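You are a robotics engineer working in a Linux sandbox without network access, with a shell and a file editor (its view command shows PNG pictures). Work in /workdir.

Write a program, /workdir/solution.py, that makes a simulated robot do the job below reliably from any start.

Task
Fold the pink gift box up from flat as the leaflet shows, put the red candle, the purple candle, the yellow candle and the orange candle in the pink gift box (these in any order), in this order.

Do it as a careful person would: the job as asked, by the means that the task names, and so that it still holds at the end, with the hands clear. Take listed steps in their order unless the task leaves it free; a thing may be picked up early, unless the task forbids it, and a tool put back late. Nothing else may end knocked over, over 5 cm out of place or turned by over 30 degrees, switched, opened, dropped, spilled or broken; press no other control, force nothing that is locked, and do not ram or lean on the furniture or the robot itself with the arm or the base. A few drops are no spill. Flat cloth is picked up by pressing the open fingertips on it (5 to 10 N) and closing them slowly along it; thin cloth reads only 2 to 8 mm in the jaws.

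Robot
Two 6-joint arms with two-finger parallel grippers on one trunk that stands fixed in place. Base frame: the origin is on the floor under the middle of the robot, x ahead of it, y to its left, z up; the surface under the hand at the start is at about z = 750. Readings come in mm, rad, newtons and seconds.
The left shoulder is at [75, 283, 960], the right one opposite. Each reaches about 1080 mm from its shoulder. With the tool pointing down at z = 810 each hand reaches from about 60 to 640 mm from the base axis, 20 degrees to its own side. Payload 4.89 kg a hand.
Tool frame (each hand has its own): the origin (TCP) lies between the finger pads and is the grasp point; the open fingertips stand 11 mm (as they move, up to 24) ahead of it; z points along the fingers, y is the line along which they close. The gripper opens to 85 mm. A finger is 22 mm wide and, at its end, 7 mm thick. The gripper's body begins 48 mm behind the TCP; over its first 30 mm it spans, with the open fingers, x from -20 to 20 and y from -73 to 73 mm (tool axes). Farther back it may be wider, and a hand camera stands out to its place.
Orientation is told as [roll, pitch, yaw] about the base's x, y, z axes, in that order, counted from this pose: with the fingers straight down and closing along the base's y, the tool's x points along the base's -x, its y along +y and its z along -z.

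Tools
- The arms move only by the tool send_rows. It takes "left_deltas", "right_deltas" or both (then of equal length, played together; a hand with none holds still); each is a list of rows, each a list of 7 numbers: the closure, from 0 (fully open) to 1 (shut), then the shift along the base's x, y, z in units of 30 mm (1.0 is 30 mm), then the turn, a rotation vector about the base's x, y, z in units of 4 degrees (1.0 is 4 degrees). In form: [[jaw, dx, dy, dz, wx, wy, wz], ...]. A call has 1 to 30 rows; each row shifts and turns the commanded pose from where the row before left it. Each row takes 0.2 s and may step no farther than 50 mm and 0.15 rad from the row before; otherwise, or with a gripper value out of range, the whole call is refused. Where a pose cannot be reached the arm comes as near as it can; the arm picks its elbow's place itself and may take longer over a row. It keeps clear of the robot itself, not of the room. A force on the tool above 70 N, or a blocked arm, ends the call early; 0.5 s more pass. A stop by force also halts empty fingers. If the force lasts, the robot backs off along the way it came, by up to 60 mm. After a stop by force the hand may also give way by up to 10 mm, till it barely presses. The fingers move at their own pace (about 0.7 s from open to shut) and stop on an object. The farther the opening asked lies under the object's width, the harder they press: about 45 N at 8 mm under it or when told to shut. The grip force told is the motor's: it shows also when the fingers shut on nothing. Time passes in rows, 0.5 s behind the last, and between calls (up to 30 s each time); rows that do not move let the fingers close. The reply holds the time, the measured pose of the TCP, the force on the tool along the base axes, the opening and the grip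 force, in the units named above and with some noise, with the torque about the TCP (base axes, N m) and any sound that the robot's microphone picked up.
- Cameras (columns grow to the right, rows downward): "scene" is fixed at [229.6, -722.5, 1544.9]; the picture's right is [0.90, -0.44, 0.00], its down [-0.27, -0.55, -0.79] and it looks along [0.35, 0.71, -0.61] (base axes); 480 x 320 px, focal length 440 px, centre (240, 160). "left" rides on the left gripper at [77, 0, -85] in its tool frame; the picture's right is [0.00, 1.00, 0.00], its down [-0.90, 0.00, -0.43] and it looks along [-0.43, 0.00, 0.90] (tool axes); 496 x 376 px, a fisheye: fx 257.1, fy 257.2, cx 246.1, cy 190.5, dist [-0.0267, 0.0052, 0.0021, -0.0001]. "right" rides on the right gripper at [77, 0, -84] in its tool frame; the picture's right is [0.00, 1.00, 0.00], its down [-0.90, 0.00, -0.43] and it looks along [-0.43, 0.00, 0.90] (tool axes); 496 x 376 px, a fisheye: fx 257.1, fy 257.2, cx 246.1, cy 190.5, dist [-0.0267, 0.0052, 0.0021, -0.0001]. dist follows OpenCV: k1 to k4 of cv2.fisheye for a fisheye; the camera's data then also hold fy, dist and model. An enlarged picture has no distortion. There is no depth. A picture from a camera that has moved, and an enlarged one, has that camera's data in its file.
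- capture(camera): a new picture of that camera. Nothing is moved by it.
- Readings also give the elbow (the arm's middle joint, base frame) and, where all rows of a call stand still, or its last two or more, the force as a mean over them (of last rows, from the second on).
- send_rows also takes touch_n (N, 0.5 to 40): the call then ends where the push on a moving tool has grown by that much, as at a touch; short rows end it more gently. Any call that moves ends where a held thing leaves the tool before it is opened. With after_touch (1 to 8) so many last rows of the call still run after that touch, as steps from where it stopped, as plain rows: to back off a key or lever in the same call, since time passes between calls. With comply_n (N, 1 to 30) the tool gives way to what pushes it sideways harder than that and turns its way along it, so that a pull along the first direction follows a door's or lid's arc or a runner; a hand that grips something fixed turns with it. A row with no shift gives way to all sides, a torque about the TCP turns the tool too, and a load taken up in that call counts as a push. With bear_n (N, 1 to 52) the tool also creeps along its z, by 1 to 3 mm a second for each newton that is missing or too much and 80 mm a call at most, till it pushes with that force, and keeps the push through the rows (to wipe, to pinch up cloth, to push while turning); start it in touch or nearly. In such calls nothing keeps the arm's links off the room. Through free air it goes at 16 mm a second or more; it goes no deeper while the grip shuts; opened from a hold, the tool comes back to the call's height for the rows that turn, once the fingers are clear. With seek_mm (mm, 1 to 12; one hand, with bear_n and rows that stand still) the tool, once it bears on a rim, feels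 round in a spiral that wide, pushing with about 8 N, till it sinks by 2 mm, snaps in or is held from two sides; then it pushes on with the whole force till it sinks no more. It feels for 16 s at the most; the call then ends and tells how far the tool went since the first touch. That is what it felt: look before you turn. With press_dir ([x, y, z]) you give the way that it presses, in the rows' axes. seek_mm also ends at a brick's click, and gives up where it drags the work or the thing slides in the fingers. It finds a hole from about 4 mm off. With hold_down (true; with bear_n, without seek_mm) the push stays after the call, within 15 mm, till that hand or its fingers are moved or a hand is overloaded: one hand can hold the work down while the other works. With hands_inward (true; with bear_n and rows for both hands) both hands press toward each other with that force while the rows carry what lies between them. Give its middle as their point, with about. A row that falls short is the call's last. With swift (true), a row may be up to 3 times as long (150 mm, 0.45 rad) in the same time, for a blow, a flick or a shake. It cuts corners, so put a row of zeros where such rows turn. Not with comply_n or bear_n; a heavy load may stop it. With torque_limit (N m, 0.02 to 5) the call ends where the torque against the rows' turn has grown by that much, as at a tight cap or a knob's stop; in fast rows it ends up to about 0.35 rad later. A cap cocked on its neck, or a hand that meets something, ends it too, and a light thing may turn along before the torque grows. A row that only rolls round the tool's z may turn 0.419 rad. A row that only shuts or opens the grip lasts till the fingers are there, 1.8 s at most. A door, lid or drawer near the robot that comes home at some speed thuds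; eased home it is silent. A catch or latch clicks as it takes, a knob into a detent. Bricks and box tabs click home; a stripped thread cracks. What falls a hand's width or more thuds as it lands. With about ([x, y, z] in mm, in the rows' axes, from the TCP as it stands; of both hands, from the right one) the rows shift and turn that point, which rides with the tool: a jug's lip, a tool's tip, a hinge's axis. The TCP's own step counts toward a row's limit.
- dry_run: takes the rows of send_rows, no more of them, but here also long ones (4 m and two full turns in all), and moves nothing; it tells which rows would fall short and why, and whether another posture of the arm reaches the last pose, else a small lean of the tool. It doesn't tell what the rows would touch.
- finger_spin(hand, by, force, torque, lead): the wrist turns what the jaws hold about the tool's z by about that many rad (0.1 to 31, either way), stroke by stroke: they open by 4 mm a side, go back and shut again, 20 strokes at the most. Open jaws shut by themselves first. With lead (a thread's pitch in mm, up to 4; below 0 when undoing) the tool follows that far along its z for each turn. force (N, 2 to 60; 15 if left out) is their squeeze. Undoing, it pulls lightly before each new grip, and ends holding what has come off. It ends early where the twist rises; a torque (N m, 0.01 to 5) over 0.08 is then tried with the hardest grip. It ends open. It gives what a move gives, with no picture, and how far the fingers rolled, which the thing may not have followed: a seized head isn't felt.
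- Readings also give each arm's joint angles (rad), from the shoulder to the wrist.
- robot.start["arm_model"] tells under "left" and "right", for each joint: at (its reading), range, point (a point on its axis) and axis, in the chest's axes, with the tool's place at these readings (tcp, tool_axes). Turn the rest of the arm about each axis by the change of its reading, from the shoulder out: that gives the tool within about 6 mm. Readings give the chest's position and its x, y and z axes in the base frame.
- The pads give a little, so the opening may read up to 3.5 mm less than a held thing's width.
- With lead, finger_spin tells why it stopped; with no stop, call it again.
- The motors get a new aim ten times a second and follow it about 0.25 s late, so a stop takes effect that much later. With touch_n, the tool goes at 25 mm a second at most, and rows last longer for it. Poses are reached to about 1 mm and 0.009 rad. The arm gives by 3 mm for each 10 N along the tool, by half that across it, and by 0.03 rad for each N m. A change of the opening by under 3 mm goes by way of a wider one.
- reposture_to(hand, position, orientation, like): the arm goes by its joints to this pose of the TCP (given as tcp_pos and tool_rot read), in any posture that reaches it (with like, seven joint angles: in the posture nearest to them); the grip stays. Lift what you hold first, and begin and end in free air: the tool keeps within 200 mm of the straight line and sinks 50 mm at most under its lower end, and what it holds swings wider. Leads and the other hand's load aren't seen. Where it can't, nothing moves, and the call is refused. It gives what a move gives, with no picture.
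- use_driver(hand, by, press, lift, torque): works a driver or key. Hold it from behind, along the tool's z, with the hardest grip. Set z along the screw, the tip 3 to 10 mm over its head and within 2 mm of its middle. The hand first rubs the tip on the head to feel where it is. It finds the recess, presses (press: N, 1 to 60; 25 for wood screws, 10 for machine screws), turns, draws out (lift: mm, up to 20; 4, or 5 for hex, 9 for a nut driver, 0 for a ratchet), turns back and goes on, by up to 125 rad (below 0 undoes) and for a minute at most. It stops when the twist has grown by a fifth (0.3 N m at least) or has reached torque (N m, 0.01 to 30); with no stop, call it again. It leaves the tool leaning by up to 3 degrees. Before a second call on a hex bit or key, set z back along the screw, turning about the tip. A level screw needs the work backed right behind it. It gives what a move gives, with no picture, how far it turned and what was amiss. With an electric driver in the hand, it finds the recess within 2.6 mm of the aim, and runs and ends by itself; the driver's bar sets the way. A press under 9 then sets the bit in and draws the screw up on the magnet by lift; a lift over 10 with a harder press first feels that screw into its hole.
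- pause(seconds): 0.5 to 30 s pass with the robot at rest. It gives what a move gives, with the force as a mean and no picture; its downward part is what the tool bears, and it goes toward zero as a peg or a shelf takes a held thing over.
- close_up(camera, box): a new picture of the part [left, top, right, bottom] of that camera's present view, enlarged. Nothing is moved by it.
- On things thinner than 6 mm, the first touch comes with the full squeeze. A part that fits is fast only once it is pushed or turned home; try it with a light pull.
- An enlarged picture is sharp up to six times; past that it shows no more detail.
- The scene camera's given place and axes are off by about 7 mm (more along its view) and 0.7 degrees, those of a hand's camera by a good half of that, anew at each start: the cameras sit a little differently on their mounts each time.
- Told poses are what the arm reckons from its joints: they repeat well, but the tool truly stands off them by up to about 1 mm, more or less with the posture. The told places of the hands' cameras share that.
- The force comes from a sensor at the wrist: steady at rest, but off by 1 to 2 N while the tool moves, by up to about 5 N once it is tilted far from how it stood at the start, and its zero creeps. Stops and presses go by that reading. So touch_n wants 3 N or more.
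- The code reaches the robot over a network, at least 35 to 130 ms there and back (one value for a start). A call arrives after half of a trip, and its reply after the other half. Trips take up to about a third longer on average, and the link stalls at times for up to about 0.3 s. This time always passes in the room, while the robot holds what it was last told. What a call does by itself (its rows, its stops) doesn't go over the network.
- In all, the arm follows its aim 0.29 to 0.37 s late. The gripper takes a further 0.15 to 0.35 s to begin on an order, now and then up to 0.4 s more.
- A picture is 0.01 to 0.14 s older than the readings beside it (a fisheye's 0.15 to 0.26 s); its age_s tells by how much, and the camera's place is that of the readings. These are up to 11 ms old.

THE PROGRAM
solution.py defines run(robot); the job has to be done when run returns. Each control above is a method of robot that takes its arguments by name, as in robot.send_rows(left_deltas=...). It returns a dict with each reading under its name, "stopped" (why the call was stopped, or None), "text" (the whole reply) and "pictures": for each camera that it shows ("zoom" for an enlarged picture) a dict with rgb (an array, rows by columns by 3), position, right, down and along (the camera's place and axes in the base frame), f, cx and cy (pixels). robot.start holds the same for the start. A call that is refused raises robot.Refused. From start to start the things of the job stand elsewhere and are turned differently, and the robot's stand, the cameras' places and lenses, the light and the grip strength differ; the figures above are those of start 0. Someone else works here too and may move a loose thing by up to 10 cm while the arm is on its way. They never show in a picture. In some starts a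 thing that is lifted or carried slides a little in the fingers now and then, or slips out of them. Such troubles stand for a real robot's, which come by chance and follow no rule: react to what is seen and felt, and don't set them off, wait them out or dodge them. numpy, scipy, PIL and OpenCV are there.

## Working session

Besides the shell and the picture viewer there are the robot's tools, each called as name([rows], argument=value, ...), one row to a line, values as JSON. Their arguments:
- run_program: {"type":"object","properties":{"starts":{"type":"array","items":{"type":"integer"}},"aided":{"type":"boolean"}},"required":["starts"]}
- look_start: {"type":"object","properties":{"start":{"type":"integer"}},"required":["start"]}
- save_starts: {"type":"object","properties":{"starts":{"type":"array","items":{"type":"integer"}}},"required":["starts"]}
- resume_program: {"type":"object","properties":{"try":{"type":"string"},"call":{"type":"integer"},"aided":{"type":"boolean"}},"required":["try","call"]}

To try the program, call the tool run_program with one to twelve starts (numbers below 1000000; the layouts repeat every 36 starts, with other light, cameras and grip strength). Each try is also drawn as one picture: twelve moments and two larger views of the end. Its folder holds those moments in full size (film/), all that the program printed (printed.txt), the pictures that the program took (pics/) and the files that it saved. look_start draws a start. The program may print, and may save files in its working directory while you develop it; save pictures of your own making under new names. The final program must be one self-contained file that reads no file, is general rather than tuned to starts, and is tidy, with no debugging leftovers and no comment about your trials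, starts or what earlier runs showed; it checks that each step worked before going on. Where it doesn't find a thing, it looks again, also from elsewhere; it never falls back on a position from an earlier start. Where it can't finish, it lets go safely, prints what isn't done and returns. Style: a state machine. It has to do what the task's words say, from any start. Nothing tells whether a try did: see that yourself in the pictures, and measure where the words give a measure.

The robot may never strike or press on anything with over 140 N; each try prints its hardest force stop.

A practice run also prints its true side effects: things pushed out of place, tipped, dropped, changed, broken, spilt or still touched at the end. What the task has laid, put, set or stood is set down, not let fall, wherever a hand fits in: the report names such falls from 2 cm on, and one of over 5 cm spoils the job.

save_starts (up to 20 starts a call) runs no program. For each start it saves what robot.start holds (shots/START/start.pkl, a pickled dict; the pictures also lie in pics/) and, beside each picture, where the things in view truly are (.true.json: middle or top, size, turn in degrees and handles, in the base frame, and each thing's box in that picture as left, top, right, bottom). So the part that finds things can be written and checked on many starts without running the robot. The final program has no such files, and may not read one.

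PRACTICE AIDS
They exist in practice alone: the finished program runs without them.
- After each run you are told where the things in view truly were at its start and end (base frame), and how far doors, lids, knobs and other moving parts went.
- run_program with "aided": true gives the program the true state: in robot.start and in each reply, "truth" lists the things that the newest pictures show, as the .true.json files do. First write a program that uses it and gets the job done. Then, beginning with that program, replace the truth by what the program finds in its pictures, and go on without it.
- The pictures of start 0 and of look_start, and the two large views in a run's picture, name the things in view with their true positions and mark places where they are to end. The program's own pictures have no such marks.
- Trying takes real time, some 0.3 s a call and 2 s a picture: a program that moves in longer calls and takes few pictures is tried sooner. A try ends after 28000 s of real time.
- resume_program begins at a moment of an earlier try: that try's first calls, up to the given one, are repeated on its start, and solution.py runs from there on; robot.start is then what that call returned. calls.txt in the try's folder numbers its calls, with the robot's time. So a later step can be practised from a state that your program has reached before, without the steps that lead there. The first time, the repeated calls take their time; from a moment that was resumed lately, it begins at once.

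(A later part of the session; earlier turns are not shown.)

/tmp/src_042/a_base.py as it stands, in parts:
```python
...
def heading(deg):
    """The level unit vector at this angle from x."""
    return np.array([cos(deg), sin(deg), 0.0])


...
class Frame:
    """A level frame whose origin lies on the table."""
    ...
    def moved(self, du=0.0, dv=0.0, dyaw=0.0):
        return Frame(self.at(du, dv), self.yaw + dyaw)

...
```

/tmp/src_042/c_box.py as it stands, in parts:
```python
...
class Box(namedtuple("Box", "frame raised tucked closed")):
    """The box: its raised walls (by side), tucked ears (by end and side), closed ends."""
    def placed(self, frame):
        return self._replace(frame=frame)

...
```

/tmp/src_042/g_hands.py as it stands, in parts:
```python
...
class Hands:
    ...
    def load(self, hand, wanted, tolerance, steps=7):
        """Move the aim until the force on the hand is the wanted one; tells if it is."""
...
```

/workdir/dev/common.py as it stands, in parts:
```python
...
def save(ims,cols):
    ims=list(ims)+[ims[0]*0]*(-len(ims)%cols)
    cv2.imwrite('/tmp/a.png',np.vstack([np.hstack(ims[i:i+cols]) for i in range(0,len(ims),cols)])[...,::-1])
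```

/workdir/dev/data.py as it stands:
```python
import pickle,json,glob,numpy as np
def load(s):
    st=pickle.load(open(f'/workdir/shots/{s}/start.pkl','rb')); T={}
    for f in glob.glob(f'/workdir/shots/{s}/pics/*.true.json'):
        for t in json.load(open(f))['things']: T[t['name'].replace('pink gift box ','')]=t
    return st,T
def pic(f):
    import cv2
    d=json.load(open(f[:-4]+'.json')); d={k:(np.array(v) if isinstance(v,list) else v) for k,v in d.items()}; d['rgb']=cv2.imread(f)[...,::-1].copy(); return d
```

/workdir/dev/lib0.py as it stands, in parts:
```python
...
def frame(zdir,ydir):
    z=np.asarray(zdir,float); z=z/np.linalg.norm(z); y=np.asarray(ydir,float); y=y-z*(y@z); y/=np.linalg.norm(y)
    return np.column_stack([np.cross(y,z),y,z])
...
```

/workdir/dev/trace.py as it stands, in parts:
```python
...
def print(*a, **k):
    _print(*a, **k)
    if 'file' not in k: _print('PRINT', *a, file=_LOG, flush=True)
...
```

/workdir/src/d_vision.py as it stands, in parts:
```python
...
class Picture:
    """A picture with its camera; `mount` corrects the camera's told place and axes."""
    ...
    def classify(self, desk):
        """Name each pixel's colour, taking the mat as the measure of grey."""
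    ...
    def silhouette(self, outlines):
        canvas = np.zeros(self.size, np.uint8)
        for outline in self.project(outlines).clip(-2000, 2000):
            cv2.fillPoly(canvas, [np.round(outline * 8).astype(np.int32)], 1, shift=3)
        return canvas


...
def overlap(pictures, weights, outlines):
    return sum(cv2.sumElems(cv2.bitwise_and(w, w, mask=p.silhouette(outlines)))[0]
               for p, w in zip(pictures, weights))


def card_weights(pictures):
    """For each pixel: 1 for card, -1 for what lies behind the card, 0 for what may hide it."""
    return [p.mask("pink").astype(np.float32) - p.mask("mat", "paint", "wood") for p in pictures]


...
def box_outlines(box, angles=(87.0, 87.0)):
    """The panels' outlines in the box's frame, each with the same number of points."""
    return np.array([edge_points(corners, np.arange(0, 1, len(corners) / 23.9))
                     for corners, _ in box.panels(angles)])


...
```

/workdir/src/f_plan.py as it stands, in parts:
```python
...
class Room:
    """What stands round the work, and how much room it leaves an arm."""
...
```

```bash
cd /workdir && for s in 14 17 9 15 18 34; do echo == $s; grep -E "confirm|MOVED|PRINT|STOP" runs/045_start$s/log.txt | grep -v "STOP.*push on" | cut -c1-170 | head -40; done
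```

```text
== 14
  confirm [51896.0, 52202.0] 0.99
  MOVED pink gift box [-29.  27.   0.] since t119
  MOVED purple candle [-120.  213.   17.] since t378
   #148 t385.9 set_down:1653<carry:1675<clear:1412 W [281.7 -63.   34. ] [ 0.  -0.   0.9] w48.0 H [-0.2  1.8  0.3] bw=86 fw=86 lbe=90 lfe=90 liw=91 low=89 lwt=88 rbe=-23 
  confirm [34133.0, 34432.0] 0.99
  MOVED yellow candle [200. 159.  71.] since t568
  confirm [33093.0, 33823.0] 0.98
  MOVED yellow candle [  1.   0. -61.] since t572
   #223 t578.0 set_down:1653<carry:1675<pack:1690 W [-0.8 31.1 36.7] [0.1 0.2 1.4] w48.0 H [-0.1 -1.7  1.2] bw=89 fw=86 lbe=90 lfe=90 liw=91 low=89 lwt=88 rbe=90 rfe=90 r
  MOVED purple candle [-56. -34.   0.] since t589
  MOVED purple candle [ -74. -252.   73.] since t603
  confirm [16530.0, 16890.0] 0.98
  MOVED purple candle [  0.   0. -63.] since t608
   #244 t613.5 set_down:1653<carry:1675<pack:1690 W [  0.6 -31.7  36.5] [-0.1  1.1  1. ] w47.7 H [ 0.2 -1.   1.3] bw=89 fw=86 lbe=90 lfe=90 liw=91 low=89 lwt=88 rbe=90 rf
  MOVED orange candle [212. 178.  74.] since t634
  confirm [12382.0, 12573.0] 0.98
  MOVED orange candle [  0.   0. -63.] since t638
   #260 t644.6 set_down:1653<carry:1675<pack:1690 W [-55.5   0.7  36.7] [1.3 0.8 0.5] w47.1 H [ 0.1 -1.4  1. ] bw=89 fw=86 lbe=90 lfe=90 liw=91 low=89 lwt=88 rbe=90 rfe=9
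  MOVED red candle [-346.  -84.   73.] since t671
  confirm [3015.0, 4871.0] 0.62
PRINT setback in pack: the box has been moved
  MOVED red candle [346.  84.  -4.] since t676
  MOVED red candle [  0.   0. -61.] since t680
   #278 t685.0 set_down:1653<let_go:1706<recover:1716 W [401.5  55.1  31.3] [-0.4  0.1  1.1] w48.0 H [-0.1 -1.3  1.1] bw=89 fw=86 lbe=90 lfe=90 liw=91 low=89 lwt=88 rbe=9
  MOVED red candle [-348.  -81.   72.] since t710
  confirm [1764.0, 4778.0] 0.37
PRINT setback in pack: the box has been moved
  MOVED red candle [348.  81.  -4.] since t715
  MOVED red candle [  0.  -1. -62.] since t719
   #297 t724.3 set_down:1653<let_go:1706<recover:1716 W [402.8  51.5  31.4] [-0.7  1.3  1.7] w48.0 H [ 0.1 -1.3  1.8] bw=89 fw=86 lbe=90 lfe=90 liw=91 low=89 lwt=88 rbe=9
  MOVED red candle [-351.  -78.   71.] since t748
  confirm [1573.0, 4743.0] 0.33
PRINT setback in pack: the box has been moved
  MOVED red candle [349.  78.  -3.] since t754
  MOVED red candle [  1.   0. -62.] since t757
   #316 t762.6 set_down:1653<let_go:1706<recover:1716 W [403.4  48.   31.8] [-0.8 -0.  -0.3] w48.0 H [-0.3 -1.2  1. ] bw=89 fw=86 lbe=90 lfe=90 liw=91 low=89 lwt=88 rbe=9
  MOVED red candle [-350.  -76.   72.] since t786
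  confirm [1314.0, 4666.0] 0.28
PRINT setback in pack: the box has been moved
  MOVED red candle [350.  78.  -3.] since t792
== 17
  MOVED yellow candle [-71. -32.   0.] since t31
  MOVED yellow candle [10. -7. 18.] since t45
   #23 t50.4 set_down:1653<carry:1675<clear:1412 W [-210.4  180.2   34.3] [ 0.1 -0.2  0.3] w48.1 H [0.3 0.4 0.3]   STOP stopped in row 7 (right hand): the force on the to
  confirm [53035.0, 53405.0] 0.99
  MOVED pink gift box [-12.  -6.   0.] since t154
  confirm [37805.0, 38155.0] 0.99
  MOVED yellow candle [261. 118.  74.] since t590
  confirm [34739.0, 35629.0] 0.98
  MOVED yellow candle [  1.   0. -63.] since t594
   #231 t600.5 set_down:1653<carry:1675<pack:1690 W [-0.8 31.4 36.9] [ 0.8 -0.1  0.6] w48.1 H [-0.   1.2  0.5] bw=86 fw=90 lbe=90 lfe=90 liw=87 low=90 lwt=92 rbe=90 rfe=9
  MOVED purple candle [-281.  -47.   72.] since t620
  confirm [23602.0, 24310.0] 0.97
  MOVED purple candle [  0.   0. -62.] since t625
   #247 t631.0 set_down:1653<carry:1675<pack:1690 W [  0.4 -34.3  36.7] [0.2 1.2 1.4] w47.7 H [-0.   1.4  0.5] bw=86 fw=90 lbe=90 lfe=90 liw=87 low=90 lwt=92 rbe=90 rfe=9
  MOVED red candle [-381.  -28.   73.] since t656
  confirm [] 
PRINT setback in pack: the box has been moved
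  MOVED red candle [382.  29.  -4.] since t661
  MOVED red candle [  0.  -1. -62.] since t666
   #265 t671.2 set_down:1653<let_go:1706<recover:1716 W [225.9 251.8  30.9] [0.2 0.3 0.6] w47.7 H [-0.   1.   0.2] bw=86 fw=90 lbe=90 lfe=90 liw=87 low=90 lwt=92 rbe=90 r
  MOVED red candle [-380.  -26.   73.] since t695
  confirm [] 
PRINT setback in pack: the box has been moved
  MOVED red candle [379.  27.  -4.] since t700
  MOVED red candle [  1.  -1. -62.] since t704
   #284 t709.5 set_down:1653<let_go:1706<recover:1716 W [227.2 247.8  31.8] [-0.8  0.4  1.1] w47.7 H [ 0.7  1.4 -0.6] bw=86 fw=90 lbe=90 lfe=90 liw=87 low=90 lwt=92 rbe=9
  MOVED red candle [-382.  -26.   72.] since t733
  confirm [] 
PRINT setback in pack: the box has been moved
  MOVED red candle [381.  26.  -3.] since t738
  MOVED red candle [  1.   0. -62.] since t742
   #303 t747.8 set_down:1653<let_go:1706<recover:1716 W [228.  247.3  31.4] [-1.   0.2  1.2] w47.4 H [0.2 1.7 0.1] bw=86 fw=90 lbe=90 lfe=90 liw=87 low=90 lwt=92 rbe=90 r
  MOVED red candle [-380.  -27.   73.] since t771
  confirm [] 
PRINT setback in pack: the box has been moved
  MOVED red candle [379.  27.  -4.] since t776
  MOVED red candle [  0.  -1. -62.] since t780
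   #322 t786.0 set_down:1653<let_go:1706<recover:1716 W [227.2 247.5  31.9] [0.2 0.6 0.8] w47.4 H [0.3 1.  0.1] bw=86 fw=90 lbe=90 lfe=90 liw=87 low=90 lwt=92 rbe=90 rfe=
  MOVED red candle [-379.  -25.   74.] since t810
  confirm [] 
== 9
  confirm [37221.0, 37488.0] 0.99
  MOVED pink gift box [  5. -17.   0.] since t363
  MOVED purple candle [  53. -205.   73.] since t530
  confirm [15388.0, 15755.0] 0.98
  MOVED purple candle [  0.   0. -63.] since t534
   #192 t540.9 set_down:1653<carry:1675<pack:1690 W [ -1.  -28.1  35.7] [-1.  -0.1  0.9] w47.3 H [-0.4  1.5  1. ] bw=86 fw=89 lbe=90 lfe=90 liw=91 low=89 lwt=88 rbe=90 rf
  MOVED red candle [ -83. -264.   75.] since t563
  confirm [36294.0, 36294.0] 1.00
  MOVED red candle [  0.   0. -63.] since t568
   #208 t574.6 set_down:1653<carry:1675<pack:1690 W [-0.6 25.3 34.8] [ 2.2 -2.   1.6] w47.3 H [-0.1  1.   1.2] bw=86 fw=89 lbe=90 lfe=90 liw=91 low=89 lwt=88 rbe=90 rfe=9
  MOVED yellow candle [  0. 321.  72.] since t594
  confirm [14885.0, 15023.0] 0.99
  MOVED yellow candle [  0.   0. -63.] since t600
   #224 t605.9 set_down:1653<carry:1675<pack:1690 W [56.1  0.7 36.4] [-0.2  0.7  1.2] w47.9 H [0.2 0.9 1.6] bw=86 fw=89 lbe=90 lfe=90 liw=91 low=89 lwt=88 rbe=90 rfe=90 r
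  MOVED orange candle [-98. 292.  71.] since t629
  confirm [20032.0, 20242.0] 0.99
  MOVED orange candle [  0.   0. -62.] since t634
   #240 t640.6 set_down:1653<carry:1675<pack:1690 W [-55.3  -0.3  36.7] [0.7 0.6 0.6] w47.6 H [-0.3  1.4  1.2] bw=86 fw=89 lbe=90 lfe=90 liw=91 low=89 lwt=88 rbe=90 rfe=9
PRINT done
PRINT t 653.2 real 1101
== 15
  confirm [40175.0, 40264.0] 1.00
  MOVED pink gift box [-106.   -9.    0.] since t354
  MOVED orange candle [ 69. 130.  72.] since t514
  confirm [40264.0, 40264.0] 1.00
  MOVED orange candle [  0.   0. -61.] since t517
   #198 t523.2 set_down:1653<carry:1675<pack:1690 W [-0.3 31.2 36.8] [0.1 0.4 1.4] w47.5 H [-2.2  0.6 -2.4] bw=89 fw=86 lbe=90 lfe=90 liw=89 low=89 lwt=90 rbe=90 rfe=90 r
  MOVED red candle [  23. -276.   74.] since t545
  confirm [46756.0, 46756.0] 1.00
  MOVED red candle [  0.   1. -63.] since t550
   #214 t556.2 set_down:1653<carry:1675<pack:1690 W [  0.5 -26.6  35.3] [0.7 0.8 0. ] w47.5 H [-2.2  0.1 -2.7] bw=89 fw=86 lbe=90 lfe=90 liw=89 low=89 lwt=90 rbe=90 rfe=9
  MOVED purple candle [ -92. -318.   71.] since t577
  confirm [23020.0, 23606.0] 0.98
  MOVED purple candle [ -1.  -1. -61.] since t582
   #230 t589.3 set_down:1653<carry:1675<pack:1690 W [-50.2   0.6  34.5] [-0.2 -0.9  2.2] w47.9 H [-2.1  0.2 -2.8] bw=89 fw=86 lbe=90 lfe=90 liw=89 low=89 lwt=90 rbe=90 rf
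  MOVED yellow candle [-255.  322.   72.] since t614
  confirm [14075.0, 14855.0] 0.95
  MOVED yellow candle [  1.   0. -63.] since t620
   #247 t626.1 set_down:1653<carry:1675<pack:1690 W [275.6 -47.5 269.9] [ 1.2 -0.  -1.3] w0.0 H [-0.5 -0.9  1. ] bw=89 fw=86 lbe=90 lfe=90 liw=89 low=89 lwt=90 rbe=90 rfe
PRINT done
PRINT t 643.6 real 1081
== 18
  MOVED purple candle [-129.  -13.   19.] since t51
   #18 t56.9 set_down:1653<carry:1675<clear:1412 W [208.  214.2  32.5] [0.1 0.2 0.4] w47.2 H [0.2 0.6 0. ]   STOP stopped in row 7 (left hand): the force on the tool chan
  MOVED red candle [-80. -23.  18.] since t95
   #33 t100.0 set_down:1653<carry:1675<clear:1412 W [100.9 228.5  34.5] [-0.4 -0.3  0.6] w47.6 H [-0.1  0.5  0.1]   STOP stopped in row 7 (left hand): the force on the to
  MOVED orange candle [  13. -185.   18.] since t223
   #82 t230.2 set_down:1653<carry:1675<clear:1412 W [-379.2   73.3   33.7] [ 0.3 -0.3  1. ] w47.6 H [ 0.  -0.8  0.7] bw=88 lbe=-21 rbe=-21  STOP stopped in row 8 (left ha
  confirm [44218.0, 44566.0] 0.99
  MOVED pink gift box [  9. -96.   0.] since t343
  confirm [45620.0, 45959.0] 0.99
  MOVED pink gift box [ -1. -26.   0.] since t366
  confirm [42157.0, 42409.0] 0.99
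  MOVED orange candle [125. 255.  74.] since t830
  confirm [33169.0, 34382.0] 0.96
  MOVED orange candle [  0.   0. -63.] since t835
   #314 t840.5 set_down:1653<carry:1675<pack:1690 W [-1.  30.6 36.8] [-0.2 -0.2  1. ] w47.6 H [-0.1 -1.   0.2] bw=89 fw=86 lbe=90 lfe=90 liw=85 low=90 lwt=94 rbe=90 rfe=9
  MOVED yellow candle [167. 212.  72.] since t859
  confirm [16341.0, 16924.0] 0.97
  MOVED yellow candle [  0.   0. -62.] since t864
   #330 t869.7 set_down:1653<carry:1675<pack:1690 W [  0.5 -31.1  36.6] [0.  0.6 0.8] w47.2 H [ 0.1 -1.1  0.3] bw=89 fw=86 lbe=90 lfe=90 liw=85 low=90 lwt=94 rbe=90 rfe=9
  MOVED red candle [ 236. -290.   72.] since t890
  confirm [20995.0, 21155.0] 0.99
  MOVED red candle [  0.   0. -63.] since t895
   #346 t901.4 set_down:1653<carry:1675<pack:1690 W [56.  -0.2 35.8] [0.  0.  0.5] w47.6 H [ 0.1 -1.   0.1] bw=89 fw=86 lbe=90 lfe=90 liw=85 low=90 lwt=94 rbe=90 rfe=90 r
  MOVED purple candle [ 194. -289.   72.] since t922
  confirm [6376.0, 7300.0] 0.87
  MOVED purple candle [  1.   0. -63.] since t927
   #362 t933.2 set_down:1653<carry:1675<pack:1690 W [-50.8   0.3  35. ] [-0.3 -0.2  1. ] w48.0 H [-0.2 -1.2  0.7] bw=89 fw=86 lbe=90 lfe=90 liw=85 low=90 lwt=94 rbe=90 rf
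PRINT done
PRINT t 947.0 real 1589
== 34
  MOVED yellow candle [ -60. -156.   17.] since t45
   #18 t52.5 set_down:1653<carry:1675<clear:1412 W [-246.4  218.4   33.6] [ 0.1 -0.7  0.6] w47.6 H [-0.5  0.  -0.6]   STOP stopped in row 8 (left hand): the force on the 
  confirm [41237.0, 41293.0] 1.00
  MOVED pink gift box [-73.  17.   0.] since t249
  confirm [34439.0, 34593.0] 1.00
  MOVED pink gift box [-35.   0.   0.] since t446
  MOVED red candle [  -5. -299.   71.] since t610
  confirm [43974.0, 44300.0] 0.99
  MOVED red candle [  0.  -1. -62.] since t616
   #228 t622.3 set_down:1653<carry:1675<pack:1690 W [-0.9 26.4 35.1] [ 3.9 -2.7 -1.2] w48.0 H [-0.4  0.  -0.7] bw=89 fw=86 lbe=90 lfe=90 liw=91 low=89 lwt=88 rbe=90 rfe=9
  MOVED yellow candle [115. 285.  72.] since t642
  confirm [15357.0, 15442.0] 0.99
  MOVED yellow candle [  0.   0. -62.] since t648
   #244 t654.4 set_down:1653<carry:1675<pack:1690 W [ -0.7 -32.3  36.2] [0.3 0.7 0.5] w48.0 H [ 0.9 -0.5 -1.7] bw=89 fw=86 lbe=90 lfe=90 liw=91 low=89 lwt=88 rbe=90 rfe=9
  MOVED orange candle [-132.  279.   72.] since t676
  confirm [14754.0, 14997.0] 0.98
  MOVED orange candle [  1.   0. -62.] since t681
   #260 t687.3 set_down:1653<carry:1675<pack:1690 W [56.6 -0.8 36.3] [-0.1  0.2  0.6] w47.6 H [ 0.  -0.2 -1. ] bw=89 fw=86 lbe=90 lfe=90 liw=91 low=89 lwt=88 rbe=90 rfe=9
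  MOVED purple candle [-106. -321.   73.] since t712
  confirm [17180.0, 17476.0] 0.98
  MOVED purple candle [  0.   0. -63.] since t717
   #276 t723.1 set_down:1653<carry:1675<pack:1690 W [-51.7  -0.7  35.5] [ 1.1 -0.9  1.3] w47.6 H [ 0.8  0.5 -1.9] bw=89 fw=86 lbe=90 lfe=90 liw=91 low=89 lwt=88 rbe=90 rf
PRINT done
PRINT t 734.6 real 1222
```

```bash
cd /workdir && ls runs/045_start14/pics | sed -n 25,45p | tr '\n' ' '; grep -n -B12 -m1 "box has been moved" runs/045_start14/log.txt | cut -c1-150;  grep -n -B4 -m1 "box has been moved" runs/045_start17/log.txt | cut -c1-150; grep -n -B12 "no free way" runs/045_start14/log.txt | cut -c1-200; cat dev/common.py
```

```text
098_right.json 098_right.png 102_right.json 102_right.png 112_right.json 112_right.png 140_right.json 140_right.png 167_right.json 167_right.png 170_right.json 170_right.png 173_right.json 173_right.png 176_right.json 176_right.png 187_right.json 187_right.png 189_right.json 189_right.png 198_right.json 352-   #265 t656.9 travel:1258<take_candle:1628<carry:1665 W [ 23.7  46.8 246.9] [0.5 0.6 0.3] w72.9 H [-0.2 -1.7  1.7] bw=89 fw=86 lbe=90 lfe=90 liw=
353-   #266 t661.2 travel:1258<take_candle:1628<carry:1665 W [401.6  58.4 111.5] [ 0.8  0.3 -0.6] w72.9 H [-0.3 -1.4  1.3] bw=89 fw=86 lbe=90 lfe=90 l
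354-  candles r[398. -73.]e2 p[ 201. -439.]e1 y[ 150. -397.]e1 o[ 138. -462.]e2
355-   #268 t662.5 take_candle:1639<carry:1665<pack:1690 W [401.5  54.5 111.7] [-0.1 -0.1  0.2] w72.9 H [-0.7 -1.4  1.1] bw=89 fw=86 lbe=90 lfe=90 liw
356-   #269 t664.6 take_candle:1640<carry:1665<pack:1690 W [401.3  55.1  69. ] [-0.8  0.4 -0.2] w72.9 H [-0.4 -1.5  1. ] bw=89 fw=86 lbe=90 lfe=90 liw
357-  candles r[398. -73.]e1 p[ 201. -439.]e1 y[ 150. -397.]e1 o[ 138. -462.]e2
358-   #271 t666.0 take_candle:1639<carry:1665<pack:1690 W [401.3  55.1  69.1] [-1.2  0.4 -0.4] w72.9 H [-0.4 -1.4  1. ] bw=89 fw=86 lbe=90 lfe=90 liw
359-   #272 t668.7 take_candle:1640<carry:1665<pack:1690 W [401.1  55.4  30.9] [-0.9  0.6 -0.3] w72.9 H [ 0.3 -1.2  1.1] bw=89 fw=86 lbe=90 lfe=90 liw
360-   #273 t670.6 grip:1190<take_candle:1643<carry:1665 W [401.1  55.3  31. ] [-0.7  0.6  0.2] w48.0 H [ 0.1 -1.3  1.1] bw=89 fw=86 lbe=90 lfe=90 liw
361-  MOVED red candle [-346.  -84.   73.] since t671
362-   #274 t676.1 carry:1670<pack:1690<_run_code:88 W [ 49.5  -1.9 103.2] [-1.4  0.3 -0.7] w48.0 H [-0.3 -1.2  0.8] bw=89 fw=86 lbe=90 lfe=90 liw=91 
363-  confirm [3015.0, 4871.0] 0.62
364:PRINT setback in pack: the box has been moved
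341-   #260 t656.1 grip:1190<take_candle:1643<carry:1665 W [225.4 251.3  30.5] [-0.2  0.1  0.2] w47.7 H [ 0.4  1.2 -0.3] bw=86 fw=90 lbe=90 lfe=90 liw
342-  MOVED red candle [-381.  -28.   73.] since t656
343-   #261 t661.0 carry:1670<pack:1690<_run_code:88 W [-49.5   0.6 104.5] [-1.1  1.8  1.1] w47.7 H [ 0.2  1.1 -0.2] bw=86 fw=90 lbe=90 lfe=90 liw=87 
344-  confirm [] 
345:PRINT setback in pack: the box has been moved
741-  candles r[412. -74.]e0 p[ 201. -441.]e2 y[ 150. -398.]e0 o[ 138. -462.]e2
742-  locate [-1, 1] [(-1, -1), (-1, 1), (1, -1), (1, 1)] [-1, 1] [ 689.5 -324.7    4.4] ang [94.8 86.4] n 88 score 9405 err [ 0.3 -2.3] -0.4 age 0 
743-STATE decide #531 t1189
744-STATE pack #531 t1189
745-   #532 t1194.2 travel:1258<take_candle:1628<carry:1665 W [409.1  38.8 110. ] [-0.2  0.5 -0.1] w72.0 H [-0.4 -1.8  1. ] bw=89 fw=86 lbe=90 lfe=90 liw=91 low=89 lwt=88 rbe=90 rfe=90 riw=90 row=89 r
746-  candles r[413. -75.]e2 p[ 201. -441.]e2 y[ 150. -398.]e0 o[ 138. -462.]e2
747-   #534 t1195.6 take_candle:1639<carry:1665<pack:1693 W [410.   37.4 109.7] [-1.1  0.2 -1.3] w72.0 H [-0.9 -1.3  0.9] bw=89 fw=86 lbe=90 lfe=90 liw=91 low=89 lwt=88 rbe=90 rfe=90 riw=90 row=89 rwt
748-   #535 t1197.7 take_candle:1640<carry:1665<pack:1693 W [409.9  37.8  68.4] [-1.1  0.1 -1.1] w72.0 H [-0.1 -1.2  0.7] bw=89 fw=86 lbe=90 lfe=90 liw=91 low=89 lwt=88 rbe=90 rfe=90 riw=90 row=89 rwt
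749-  candles r[412. -75.]e0 p[ 201. -441.]e2 y[ 150. -398.]e0 o[ 138. -462.]e2
750-   #537 t1198.9 take_candle:1639<carry:1665<pack:1693 W [409.2  39.   68.8] [-0.6  0.2 -1. ] w72.0 H [-0.4 -1.1  0.5] bw=89 fw=86 lbe=90 lfe=90 liw=91 low=89 lwt=88 rbe=90 rfe=90 riw=90 row=89 rwt
751-   #538 t1201.6 take_candle:1640<carry:1665<pack:1693 W [408.9  38.9  30.3] [-0.9  0.  -1. ] w72.0 H [-0.8 -1.1  0.5] bw=89 fw=86 lbe=90 lfe=90 liw=91 low=89 lwt=88 rbe=90 rfe=90 riw=90 row=89 rwt
752-   #539 t1203.5 grip:1190<take_candle:1643<carry:1665 W [408.9  38.8  30.5] [-0.7 -0.3 -1.1] w48.0 H [-0.9 -0.9  0.6] bw=89 fw=86 lbe=90 lfe=90 liw=91 low=89 lwt=88 rbe=90 rfe=90 riw=90 row=89 rwt
753:PRINT setback in pack: no free way for the right arm
import sys,pickle,glob,time; sys.path.insert(0,'/workdir/dev')
for f in sorted(glob.glob('/workdir/src/*.py')): exec(compile(open(f).read(),f,'exec'))
from data import load,pic
np.set_printoptions(precision=1,suppress=True,linewidth=200)
def save(ims,cols):
    ims=list(ims)+[ims[0]*0]*(-len(ims)%cols)
    cv2.imwrite('/tmp/a.png',np.vstack([np.hstack(ims[i:i+cols]) for i in range(0,len(ims),cols)])[...,::-1])
```

```bash
cd /workdir && ls runs/045_start14/pics | grep -E "^27[0-9].*png"; ls runs/045_start17/pics | grep -E "^26[0-9].*png"; ls runs/045_start18/pics | grep -E "^3[56][0-9].*png"; cat > /tmp/v2.py <<'E'
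exec(open('/workdir/dev/common.py').read())
ims=[pic('/workdir/runs/045_start%s.png'%n)['rgb'] for n in ('14/pics/275_right','17/pics/262_right','18/pics/360_left','14/pics/257_right') if glob.glob('/workdir/runs/045_start%s.png'%n)]
save(ims,2)
E
python /tmp/v2.py
```

```text
271_right.png
274_right.png
276_right.png
279_right.png
261_right.png
263_right.png
266_right.png
350_left.png
355_left.png
362_left.png
364_left.png
367_left.png
```

View /tmp/a.png

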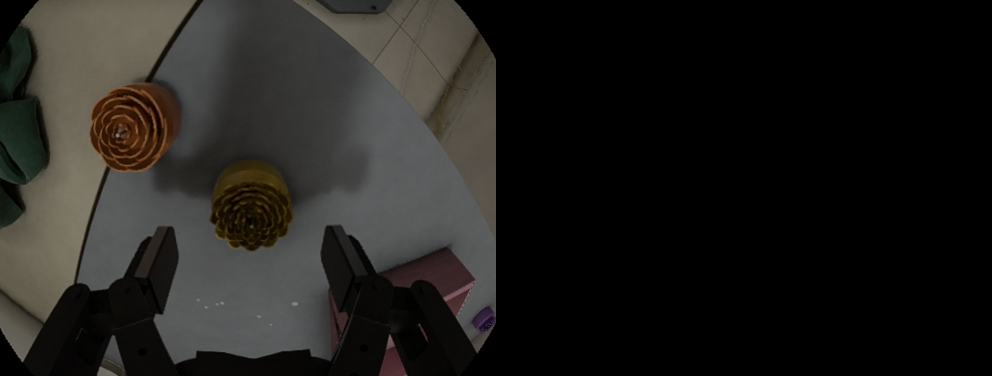

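```bash
cd /workdir && cat runs/045_start14/calls.txt | grep -n -i "capture" | sed -n 28,44p | cut -c1-100; ls runs/045_start14/pics | grep png | tr '\n' ' ' | cut -c1-900
```

```text
227:227 583.0 s capture
229:229 587.7 s capture
232:232 591.1 s capture
234:234 593.3 s capture
237:237 596.9 s capture
242:242 607.5 s capture
248:248 618.9 s capture
250:250 624.3 s capture
253:253 627.8 s capture
258:258 638.6 s capture
264:264 650.9 s capture
267:267 661.2 s capture
270:270 664.7 s capture
275:275 676.1 s capture
284:284 693.7 s capture
286:286 700.0 s capture
289:289 703.4 s capture
000_left.png 000_right.png 000_scene.png 004_right.png 007_right.png 009_right.png 022_right.png 046_right.png 050_right.png 053_right.png 063_right.png 075_right.png 098_right.png 102_right.png 112_right.png 140_right.png 167_right.png 170_right.png 173_right.png 176_right.png 187_right.png 189_right.png 198_right.png 207_right.png 221_right.png 249_right.png 252_right.png 254_right.png 257_right.png 263_right.png 269_right.png 271_right.png 274_right.png 276_right.png 279_right.png 285_right.png 291_right.png 293_right.png 296_right.png 302_right.png 308_right.png 311_right.png 314_right.png 320_right.png 329_right.png 331_right.png 335_right.png 340_right.png 349_right.png 351_right.png 355_right.png 360_right.png 369_right.png 371_right.png 375_right.png 380_right.png 389_right.png 391_right.png 394_right.png 400_right.png 409_right.png 411_right.png 414_right.png 420_right.png 429_r
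```

```bash
cd /workdir && cat >> dev/common.py <<'E'
import os
def cap(run, call):
    """picture file of the capture with this call number"""
    R='/workdir/runs/%s/'%run
    calls=[int(l.split()[0]) for l in open(R+'calls.txt') if 'capture' in l]
    files=sorted(f for f in os.listdir(R+'pics') if f.endswith('.png') and not f.startswith('000'))
    assert len(files)==len(calls),(len(files),len(calls))
    return pic(R+'pics/'+files[calls.index(call)])
def state(run, call):
    st=pickle.load(open('/workdir/runs/%s/state_%d.pkl'%(run,call),'rb')); F=lambda p:Frame(p,p[2])
    room=Room(F(st['desk']),F(st['leaflet'])); room.candles=st['candles']
    return room, Box(F(st['box'][0]),*st['box'][1:]), st['mounts']
E
cat > /tmp/v2.py <<'E'
exec(open('/workdir/dev/common.py').read())
ims=[cap(*a)['rgb'] for a in (('045_start14',275),('045_start17',262),('045_start18',360),('045_start14',258))]
save(ims,2)
E
python /tmp/v2.py
```

```text
(no output)
```

View /tmp/a.png

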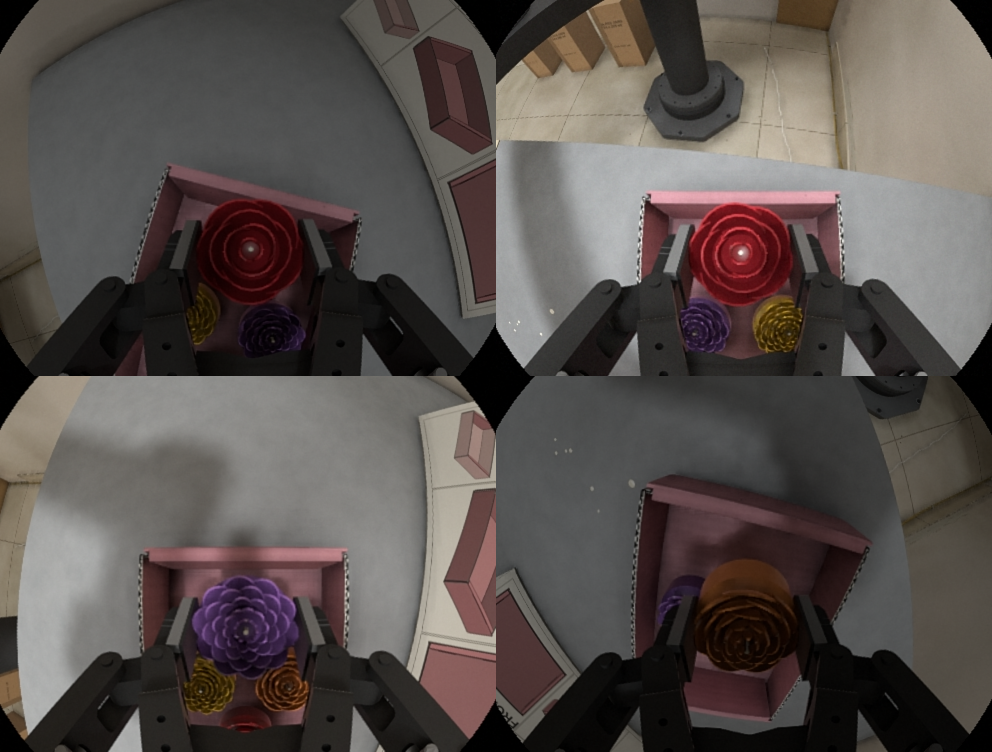

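```bash
cd /workdir && cat > /tmp/v3.py <<'E'
exec(open('/workdir/dev/common.py').read())
import re
def bare(P, box):
    sil=P.silhouette(box.frame.out(box_outlines(box)))>0
    w=card_weights([P])[0]
    return (sil&(w<0)).sum(), (sil&(w>0)).sum()
for s in (14,17,9,15,18,34):
    run='045_start%d'%s; L=open('/workdir/runs/%s/log.txt'%run).read().split('\n')
    st=0; last=0; k=0
    for l in L:
        m=re.match(r'STATE (\w+) #(\d+)',l)
        if m: st=int(m[2]); name=m[1]
        m=re.match(r'\s+#(\d+) t',l)
        if m: last=int(m[1])
        if l.startswith('  confirm'):
            k+=1
            if k>7: break
            room,box,mounts=state(run,st); hand=list(mounts)[0]
            P=Picture(cap(run,last+1),mounts[hand]).classify(room.desk)
            f=lambda b:(lambda n,p:n/(n+p+1))(*bare(P,b))
            out=[]
            for r in (8,15,30,60):
                v=[f(box.placed(box.frame.moved(*(r*heading(a))[:2]))) for a in range(0,360,45)]
                out.append('%d: %.2f/%.2f'%(r,min(v),np.median(v)))
            print(s,name,last+1,bare(P,box),'%.2f'%f(box),'  '.join(out))
E
python /tmp/v3.py
```

```text
14 drag 39 (np.int64(1539), np.int64(53435)) 0.03 8: 0.03/0.04  15: 0.03/0.06  30: 0.04/0.10  60: 0.04/0.19
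14 drag 154 (np.int64(1913), np.int64(36046)) 0.05 8: 0.05/0.10  15: 0.06/0.15  30: 0.08/0.24  60: 0.11/0.35
14 pack 221 (np.int64(2849), np.int64(35942)) 0.07 8: 0.07/0.12  15: 0.09/0.15  30: 0.15/0.23  60: 0.29/0.32
14 pack 242 (np.int64(3210), np.int64(19740)) 0.14 8: 0.15/0.19  15: 0.14/0.24  30: 0.23/0.31  60: 0.38/0.51
14 pack 258 (np.int64(2068), np.int64(14450)) 0.13 8: 0.15/0.19  15: 0.18/0.27  30: 0.26/0.41  60: 0.38/0.65
14 pack 275 (np.int64(2214), np.int64(5229)) 0.30 8: 0.32/0.41  15: 0.39/0.50  30: 0.42/0.60  60: 0.25/0.76
14 pack 294 (np.int64(2498), np.int64(4262)) 0.37 8: 0.32/0.48  15: 0.40/0.54  30: 0.54/0.66  60: 0.39/0.79
17 drag 58 (np.int64(2150), np.int64(55185)) 0.04 8: 0.04/0.05  15: 0.04/0.07  30: 0.05/0.11  60: 0.05/0.20
17 drag 160 (np.int64(2137), np.int64(39942)) 0.05 8: 0.05/0.09  15: 0.06/0.15  30: 0.07/0.23  60: 0.10/0.33
17 pack 229 (np.int64(4232), np.int64(38971)) 0.10 8: 0.08/0.13  15: 0.10/0.16  30: 0.15/0.23  60: 0.29/0.34
17 pack 245 (np.int64(3335), np.int64(26937)) 0.11 8: 0.09/0.15  15: 0.10/0.18  30: 0.13/0.24  60: 0.23/0.35
17 pack 262 (np.int64(2743), np.int64(5915)) 0.32 8: 0.38/0.42  15: 0.42/0.51  30: 0.47/0.62  60: 0.30/0.71
17 pack 281 (np.int64(2662), np.int64(5869)) 0.31 8: 0.35/0.42  15: 0.44/0.52  30: 0.50/0.64  60: 0.28/0.71
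17 pack 300 (np.int64(2856), np.int64(5991)) 0.32 8: 0.36/0.42  15: 0.44/0.53  30: 0.49/0.64  60: 0.29/0.71
9 drag 126 (np.int64(1670), np.int64(38891)) 0.04 8: 0.04/0.07  15: 0.05/0.13  30: 0.06/0.20  60: 0.09/0.33
9 pack 190 (np.int64(2553), np.int64(17941)) 0.12 8: 0.14/0.17  15: 0.18/0.24  30: 0.23/0.34  60: 0.37/0.56
9 pack 206 (np.int64(1935), np.int64(38229)) 0.05 8: 0.04/0.08  15: 0.06/0.10  30: 0.06/0.14  60: 0.06/0.17
9 pack 222 (np.int64(3383), np.int64(18268)) 0.16 8: 0.18/0.21  15: 0.21/0.27  30: 0.27/0.38  60: 0.41/0.60
9 pack 238 (np.int64(3114), np.int64(23146)) 0.12 8: 0.12/0.15  15: 0.12/0.22  30: 0.11/0.32  60: 0.11/0.50
15 drag 132 (np.int64(1704), np.int64(41879)) 0.04 8: 0.05/0.09  15: 0.05/0.14  30: 0.06/0.21  60: 0.09/0.30
15 pack 196 (np.int64(1692), np.int64(41956)) 0.04 8: 0.05/0.08  15: 0.07/0.11  30: 0.13/0.17  60: 0.23/0.27
15 pack 212 (np.int64(2252), np.int64(49008)) 0.04 8: 0.05/0.07  15: 0.05/0.09  30: 0.07/0.13  60: 0.08/0.18
15 pack 228 (np.int64(3479), np.int64(26499)) 0.12 8: 0.10/0.12  15: 0.12/0.15  30: 0.12/0.24  60: 0.11/0.37
15 pack 245 (np.int64(5749), np.int64(19208)) 0.23 8: 0.17/0.26  15: 0.19/0.30  30: 0.23/0.40  60: 0.34/0.62
18 drag 120 (np.int64(2810), np.int64(47028)) 0.06 8: 0.06/0.08  15: 0.06/0.11  30: 0.06/0.17  60: 0.06/0.27
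18 drag 130 (np.int64(2637), np.int64(48257)) 0.05 8: 0.05/0.07  15: 0.05/0.10  30: 0.06/0.16  60: 0.06/0.26
18 drag 205 (np.int64(2194), np.int64(44351)) 0.05 8: 0.05/0.07  15: 0.05/0.10  30: 0.05/0.17  60: 0.05/0.27
18 pack 312 (np.int64(3504), np.int64(36673)) 0.09 8: 0.06/0.12  15: 0.07/0.16  30: 0.12/0.22  60: 0.26/0.34
18 pack 328 (np.int64(5352), np.int64(21693)) 0.20 8: 0.20/0.24  15: 0.21/0.27  30: 0.27/0.33  60: 0.41/0.51
18 pack 344 (np.int64(3371), np.int64(24366)) 0.12 8: 0.12/0.15  15: 0.13/0.20  30: 0.11/0.28  60: 0.10/0.44
18 pack 360 (np.int64(2864), np.int64(9240)) 0.24 8: 0.27/0.29  15: 0.33/0.39  30: 0.45/0.57  60: 0.49/0.71
34 drag 86 (np.int64(3027), np.int64(44264)) 0.06 8: 0.06/0.07  15: 0.07/0.10  30: 0.07/0.16  60: 0.08/0.27
34 drag 160 (np.int64(1441), np.int64(35880)) 0.04 8: 0.05/0.08  15: 0.05/0.14  30: 0.06/0.22  60: 0.07/0.35
34 pack 226 (np.int64(1957), np.int64(45931)) 0.04 8: 0.03/0.06  15: 0.05/0.08  30: 0.07/0.10  60: 0.07/0.15
34 pack 242 (np.int64(4213), np.int64(19570)) 0.18 8: 0.20/0.21  15: 0.22/0.26  30: 0.27/0.34  60: 0.40/0.53
34 pack 258 (np.int64(2763), np.int64(17517)) 0.14 8: 0.13/0.18  15: 0.15/0.24  30: 0.17/0.34  60: 0.26/0.55
34 pack 274 (np.int64(4296), np.int64(21476)) 0.17 8: 0.16/0.18  15: 0.16/0.25  30: 0.16/0.35  60: 0.15/0.47
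```

```bash
cd /workdir && cat > /tmp/v3.py <<'E'
exec(open('/workdir/dev/common.py').read())
import re
def gain(P, box):
    w=card_weights([P]); o=box_outlines(box)
    sc=lambda d:overlap([P],w,box.frame.moved(*d[:2]).out(o))
    return max(sc(r*heading(a)) for r in (20,45,80) for a in range(0,360,30))-sc((0,0))
for s in (14,17,9,15,18,34):
    run='045_start%d'%s; L=open('/workdir/runs/%s/log.txt'%run).read().split('\n')
    st=0; last=0; k=0; o=[]
    for l in L:
        m=re.match(r'STATE (\w+) #(\d+)',l)
        if m: st=int(m[2]); name=m[1]
        m=re.match(r'\s+#(\d+) t',l)
        if m: last=int(m[1])
        if l.startswith('  confirm'):
            k+=1
            if k>9: break
            room,box,mounts=state(run,st); hand=list(mounts)[0]
            P=Picture(cap(run,last+1),mounts[hand]).classify(room.desk)
            out=[]
            for r in (30,60):
                v=[gain(P,box.placed(box.frame.moved(*(r*heading(a))[:2]))) for a in range(7,360,90)]
                out.append('%d/%d'%(min(v),np.median(v)))
            o.append('%s %d [%s]'%(name[0],gain(P,box),' '.join(out)))
    print(s,'; '.join(o))
E
python /tmp/v3.py; cat > /tmp/v4.py <<'E'
exec(open('/workdir/dev/common.py').read())
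room,box,mounts=state('045_start14',531)
st=load(14)
print(type(st))
E
cat dev/data.py; sed -n 1,60p dev/mock.py
```

```text
14 d -892 [790/6173 3023/13284]; d -5162 [4322/7254 5924/14383]; p -5187 [2887/6164 10898/12126]; p -3691 [1930/4319 7886/10303]; p -3728 [4751/5504 6234/12331]; p -1947 [232/2992 -102/7367]; p -1182 [531/3388 -122/7449]; p -934 [599/3480 -118/7488]; p -909 [737/3507 -43/7477]
17 d -847 [814/6458 3105/13595]; d -5433 [5076/7850 6687/14697]; p -4065 [2996/7427 11978/15783]; p -4890 [3893/5613 9948/10900]; p -2527 [849/2873 49/6108]; p -2612 [1002/2995 32/6314]; p -2608 [816/2970 114/6300]; p -2596 [997/2952 177/6208]; p -2680 [1104/3027 267/6233]
9 d -5946 [4951/6836 4750/14710]; p -3029 [1654/5042 7858/8842]; p -1218 [353/2473 1869/8238]; p -5488 [5155/6011 8266/12696]; p -434 [537/4892 5216/13436]
15 d -6297 [5357/7328 5583/14300]; p -5867 [3142/4216 9696/13562]; p -3323 [3129/3798 9411/11778]; p -374 [280/5396 394/9545]; p -1787 [5128/7545 9262/13264]
18 d -172 [256/6707 3166/13534]; d -301 [217/7086 2915/13150]; d -321 [-278/7412 2721/13015]; p -3304 [3082/7436 11833/14542]; p -3863 [2620/4322 8636/9442]; p -188 [-337/4613 2895/15677]; p -3303 [3506/3824 2178/7828]
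34 d -549 [156/6892 1363/11680]; d -6019 [4707/7025 6310/14151]; p -1812 [924/2896 1180/9575]; p -3333 [2063/4118 6032/10108]; p -4641 [4267/5492 7556/11962]; p 50 [646/3858 974/9831]
import pickle,json,glob,numpy as np
def load(s):
    st=pickle.load(open(f'/workdir/shots/{s}/start.pkl','rb')); T={}
    for f in glob.glob(f'/workdir/shots/{s}/pics/*.true.json'):
        for t in json.load(open(f))['things']: T[t['name'].replace('pink gift box ','')]=t
    return st,T
def pic(f):
    import cv2
    d=json.load(open(f[:-4]+'.json')); d={k:(np.array(v) if isinstance(v,list) else v) for k,v in d.items()}; d['rgb']=cv2.imread(f)[...,::-1].copy(); return d
"""Kinematic stand-in for the robot: shakes out logic and planning errors on all layouts."""
exec(open('/workdir/dev/common.py').read())
import traceback
D=pickle.load(open('/workdir/dev/rooms.pkl','rb'))
class Mock:
    class Refused(Exception): pass
    def __init__(s,n):
        s.start,T=load(n); s.desk=Frame(*D[n][:2]); s.leaf=Frame(*D[n][2:]); bt=T['pink gift box']
        s.box=Box(Frame(bt['centre'],bt['yaw']),frozenset(),frozenset(),frozenset())
        s.candles={c:np.array([*T[c+' candle']['centre'][:2],TABLE]) for c in CANDLES}
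        s.p={h:np.array(s.start[h+'_tcp_pos'],float) for h in HANDS}; s.R={h:Rotation.from_euler('xyz',s.start[h+'_tool_rot']).as_matrix()@np.diag([-1,1,-1.]) for h in HANDS}
        s.w=dict.fromkeys(HANDS,85.); s.held={}; s.t=0; s.calls=0; s.pics=0; s.arms={h:Arm(h,s.start) for h in HANDS}; s.room=Room(s.desk,s.leaf); s.worst={}; s.states=[]
    def pose(s,h): return Pose(s.p[h],bearing(s.R[h][:,0]),-np.degrees(np.arcsin(s.R[h][2,0])),s.w[h])
    def reply(s,stop=None):
        r=dict(clock=s.t,stopped=stop,text='',heard='click',pictures={})
        for h in HANDS: r.update({h+'_tcp_pos':s.p[h].copy(),h+'_tool_rot':Rotation.from_matrix(s.R[h]@np.diag([-1,1,-1.])).as_euler('xyz'),h+'_gripper_width':s.w[h],h+'_ft_force':[0,0,0]})
        return r
    def note(s,k,v):
        if v<s.worst.get(k,(1e9,))[0]: s.worst[k]=(round(float(v)),s.states[-1])
    def send_rows(s,touch_n=None,**k):
        (key,rows),=k.items(); h=key.split('_')[0]; assert 1<=len(rows)<=30; s.calls+=1; s.t+=.65; poses=[]; stop=None
        for r in rows:
            r=np.array(r); assert 0<=r[0]<=1 and norm(r[1:4])*30<=50 and norm(r[4:])*4<=8.59,r
            s.p[h]=s.p[h]+r[1:4]*30; s.R[h]=rotation(r[4:]*4)@s.R[h]; w=85*(1-r[0]); s.t+=max(.2,norm(r[1:4])*30/25 if touch_n else 0)
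            g=s.p[h]+9.5*s.R[h][:,2]-24*Z
            if w<40 and h not in s.held and s.w[h]>50:
                for c,f in s.candles.items():
                    if norm(g-f)<12: s.held[h]=(c,f-g)
            if h in s.held:
                if w>50: del s.held[h]
                else: w=47.5; s.candles[s.held[h][0]]=g+s.held[h][1]
            s.w[h]=max(w,2.); poses.append(s.pose(h))
            if touch_n and h in s.held and s.candles[s.held[h][0]][2]<TABLE: stop='touch'; break
        o='left' if h=='right' else 'right'; sh=s.arms[h].shape(poses)
        s.note('arms',shape_gap(sh,s.arms[o].shape([s.pose(o)])).min()); s.note('room',(s.room.furniture_gap(sh.centres)-sh.radii).min()); s.note('reach',sh.reachable.min())
        for c,f in s.candles.items():
            if c!=s.held.get(h,[0])[0] and s.w[h]<45: s.note('candle',(candle_gap(sh.centres,f)-sh.radii).min())
        return s.reply(stop)
    def pause(s,seconds): s.t+=seconds; return s.reply()
    def capture(s,camera):
        s.pics+=1; d=dict(s.start['pictures'][camera])
        if camera!='scene':
            R=s.R[camera]; d.update(position=s.p[camera]+R@[77,0,-85],right=R[:,1],down=R@[-cos(25.5),0,-sin(25.5)],along=R@[-sin(25.5),0,cos(25.5)])
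        P=Picture(d); im=np.zeros_like(d['rgb']); im[:]=(175,160,140)
        def poly(c,col,n=30):
            q=P.project(edge_points(np.array(c,float),np.arange(n)/n)).clip(-3000,3000); cv2.fillPoly(im,[(q*8).astype('i4')],col,cv2.LINE_AA,3)
        F,L=s.desk,s.leaf; poly([F.at(0,0),F.at(700,0),F.at(700,-740),F.at(0,-740)],(140,140,143))
        poly([L.at(0,210),L.at(148,210,257),L.at(148,-210,257),L.at(0,-210)],(215,200,180))
        for c,_ in s.box.panels(): poly(s.box.frame.out(c),(230,172,182),8)
        for c,col in zip(CANDLES,((150,45,50),(110,70,135),(180,135,38),(170,92,47))):
            q=P.project(np.array([s.candles[c]+24*heading(a)+z*Z for a in range(0,360,20) for z in (1,33)])); cv2.fillPoly(im,[cv2.convexHull((q*8).astype('i4'))],col,cv2.LINE_AA,3)
        if camera!='scene':
            for sg in (1,-1):
                w=s.w[camera]/2; z=finger_length(2*w); c=np.array([(11,sg*w,z),(11,sg*(w+13),z),(11,sg*(w+13),-14),(18,sg*65,-64),(20,sg*max(w-22,0),-50),(11,sg*w,-14)]); poly(s.p[camera]+c@s.R[camera].T,(20,20,20),5)
            im[345:]=20
        d['rgb']=im; s.last=im; r=s.reply(); r['pictures']={camera:d}; return r
Hands.load=lambda *a,**k:True
_lab=Job.look_at_box
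def lab(self,*g,**k):
    m=self.robot; m.box=g[0].placed(g[0].frame.moved(*np.random.randn(3)*(2,2,1)) if m.states[-2] in('drag','slide') else m.box.frame if abs(wrap(m.box.frame.yaw-g[0].frame.yaw))<90 else m.box.frame.moved(dyaw=180)); return _lab(self,*g,**k)
```

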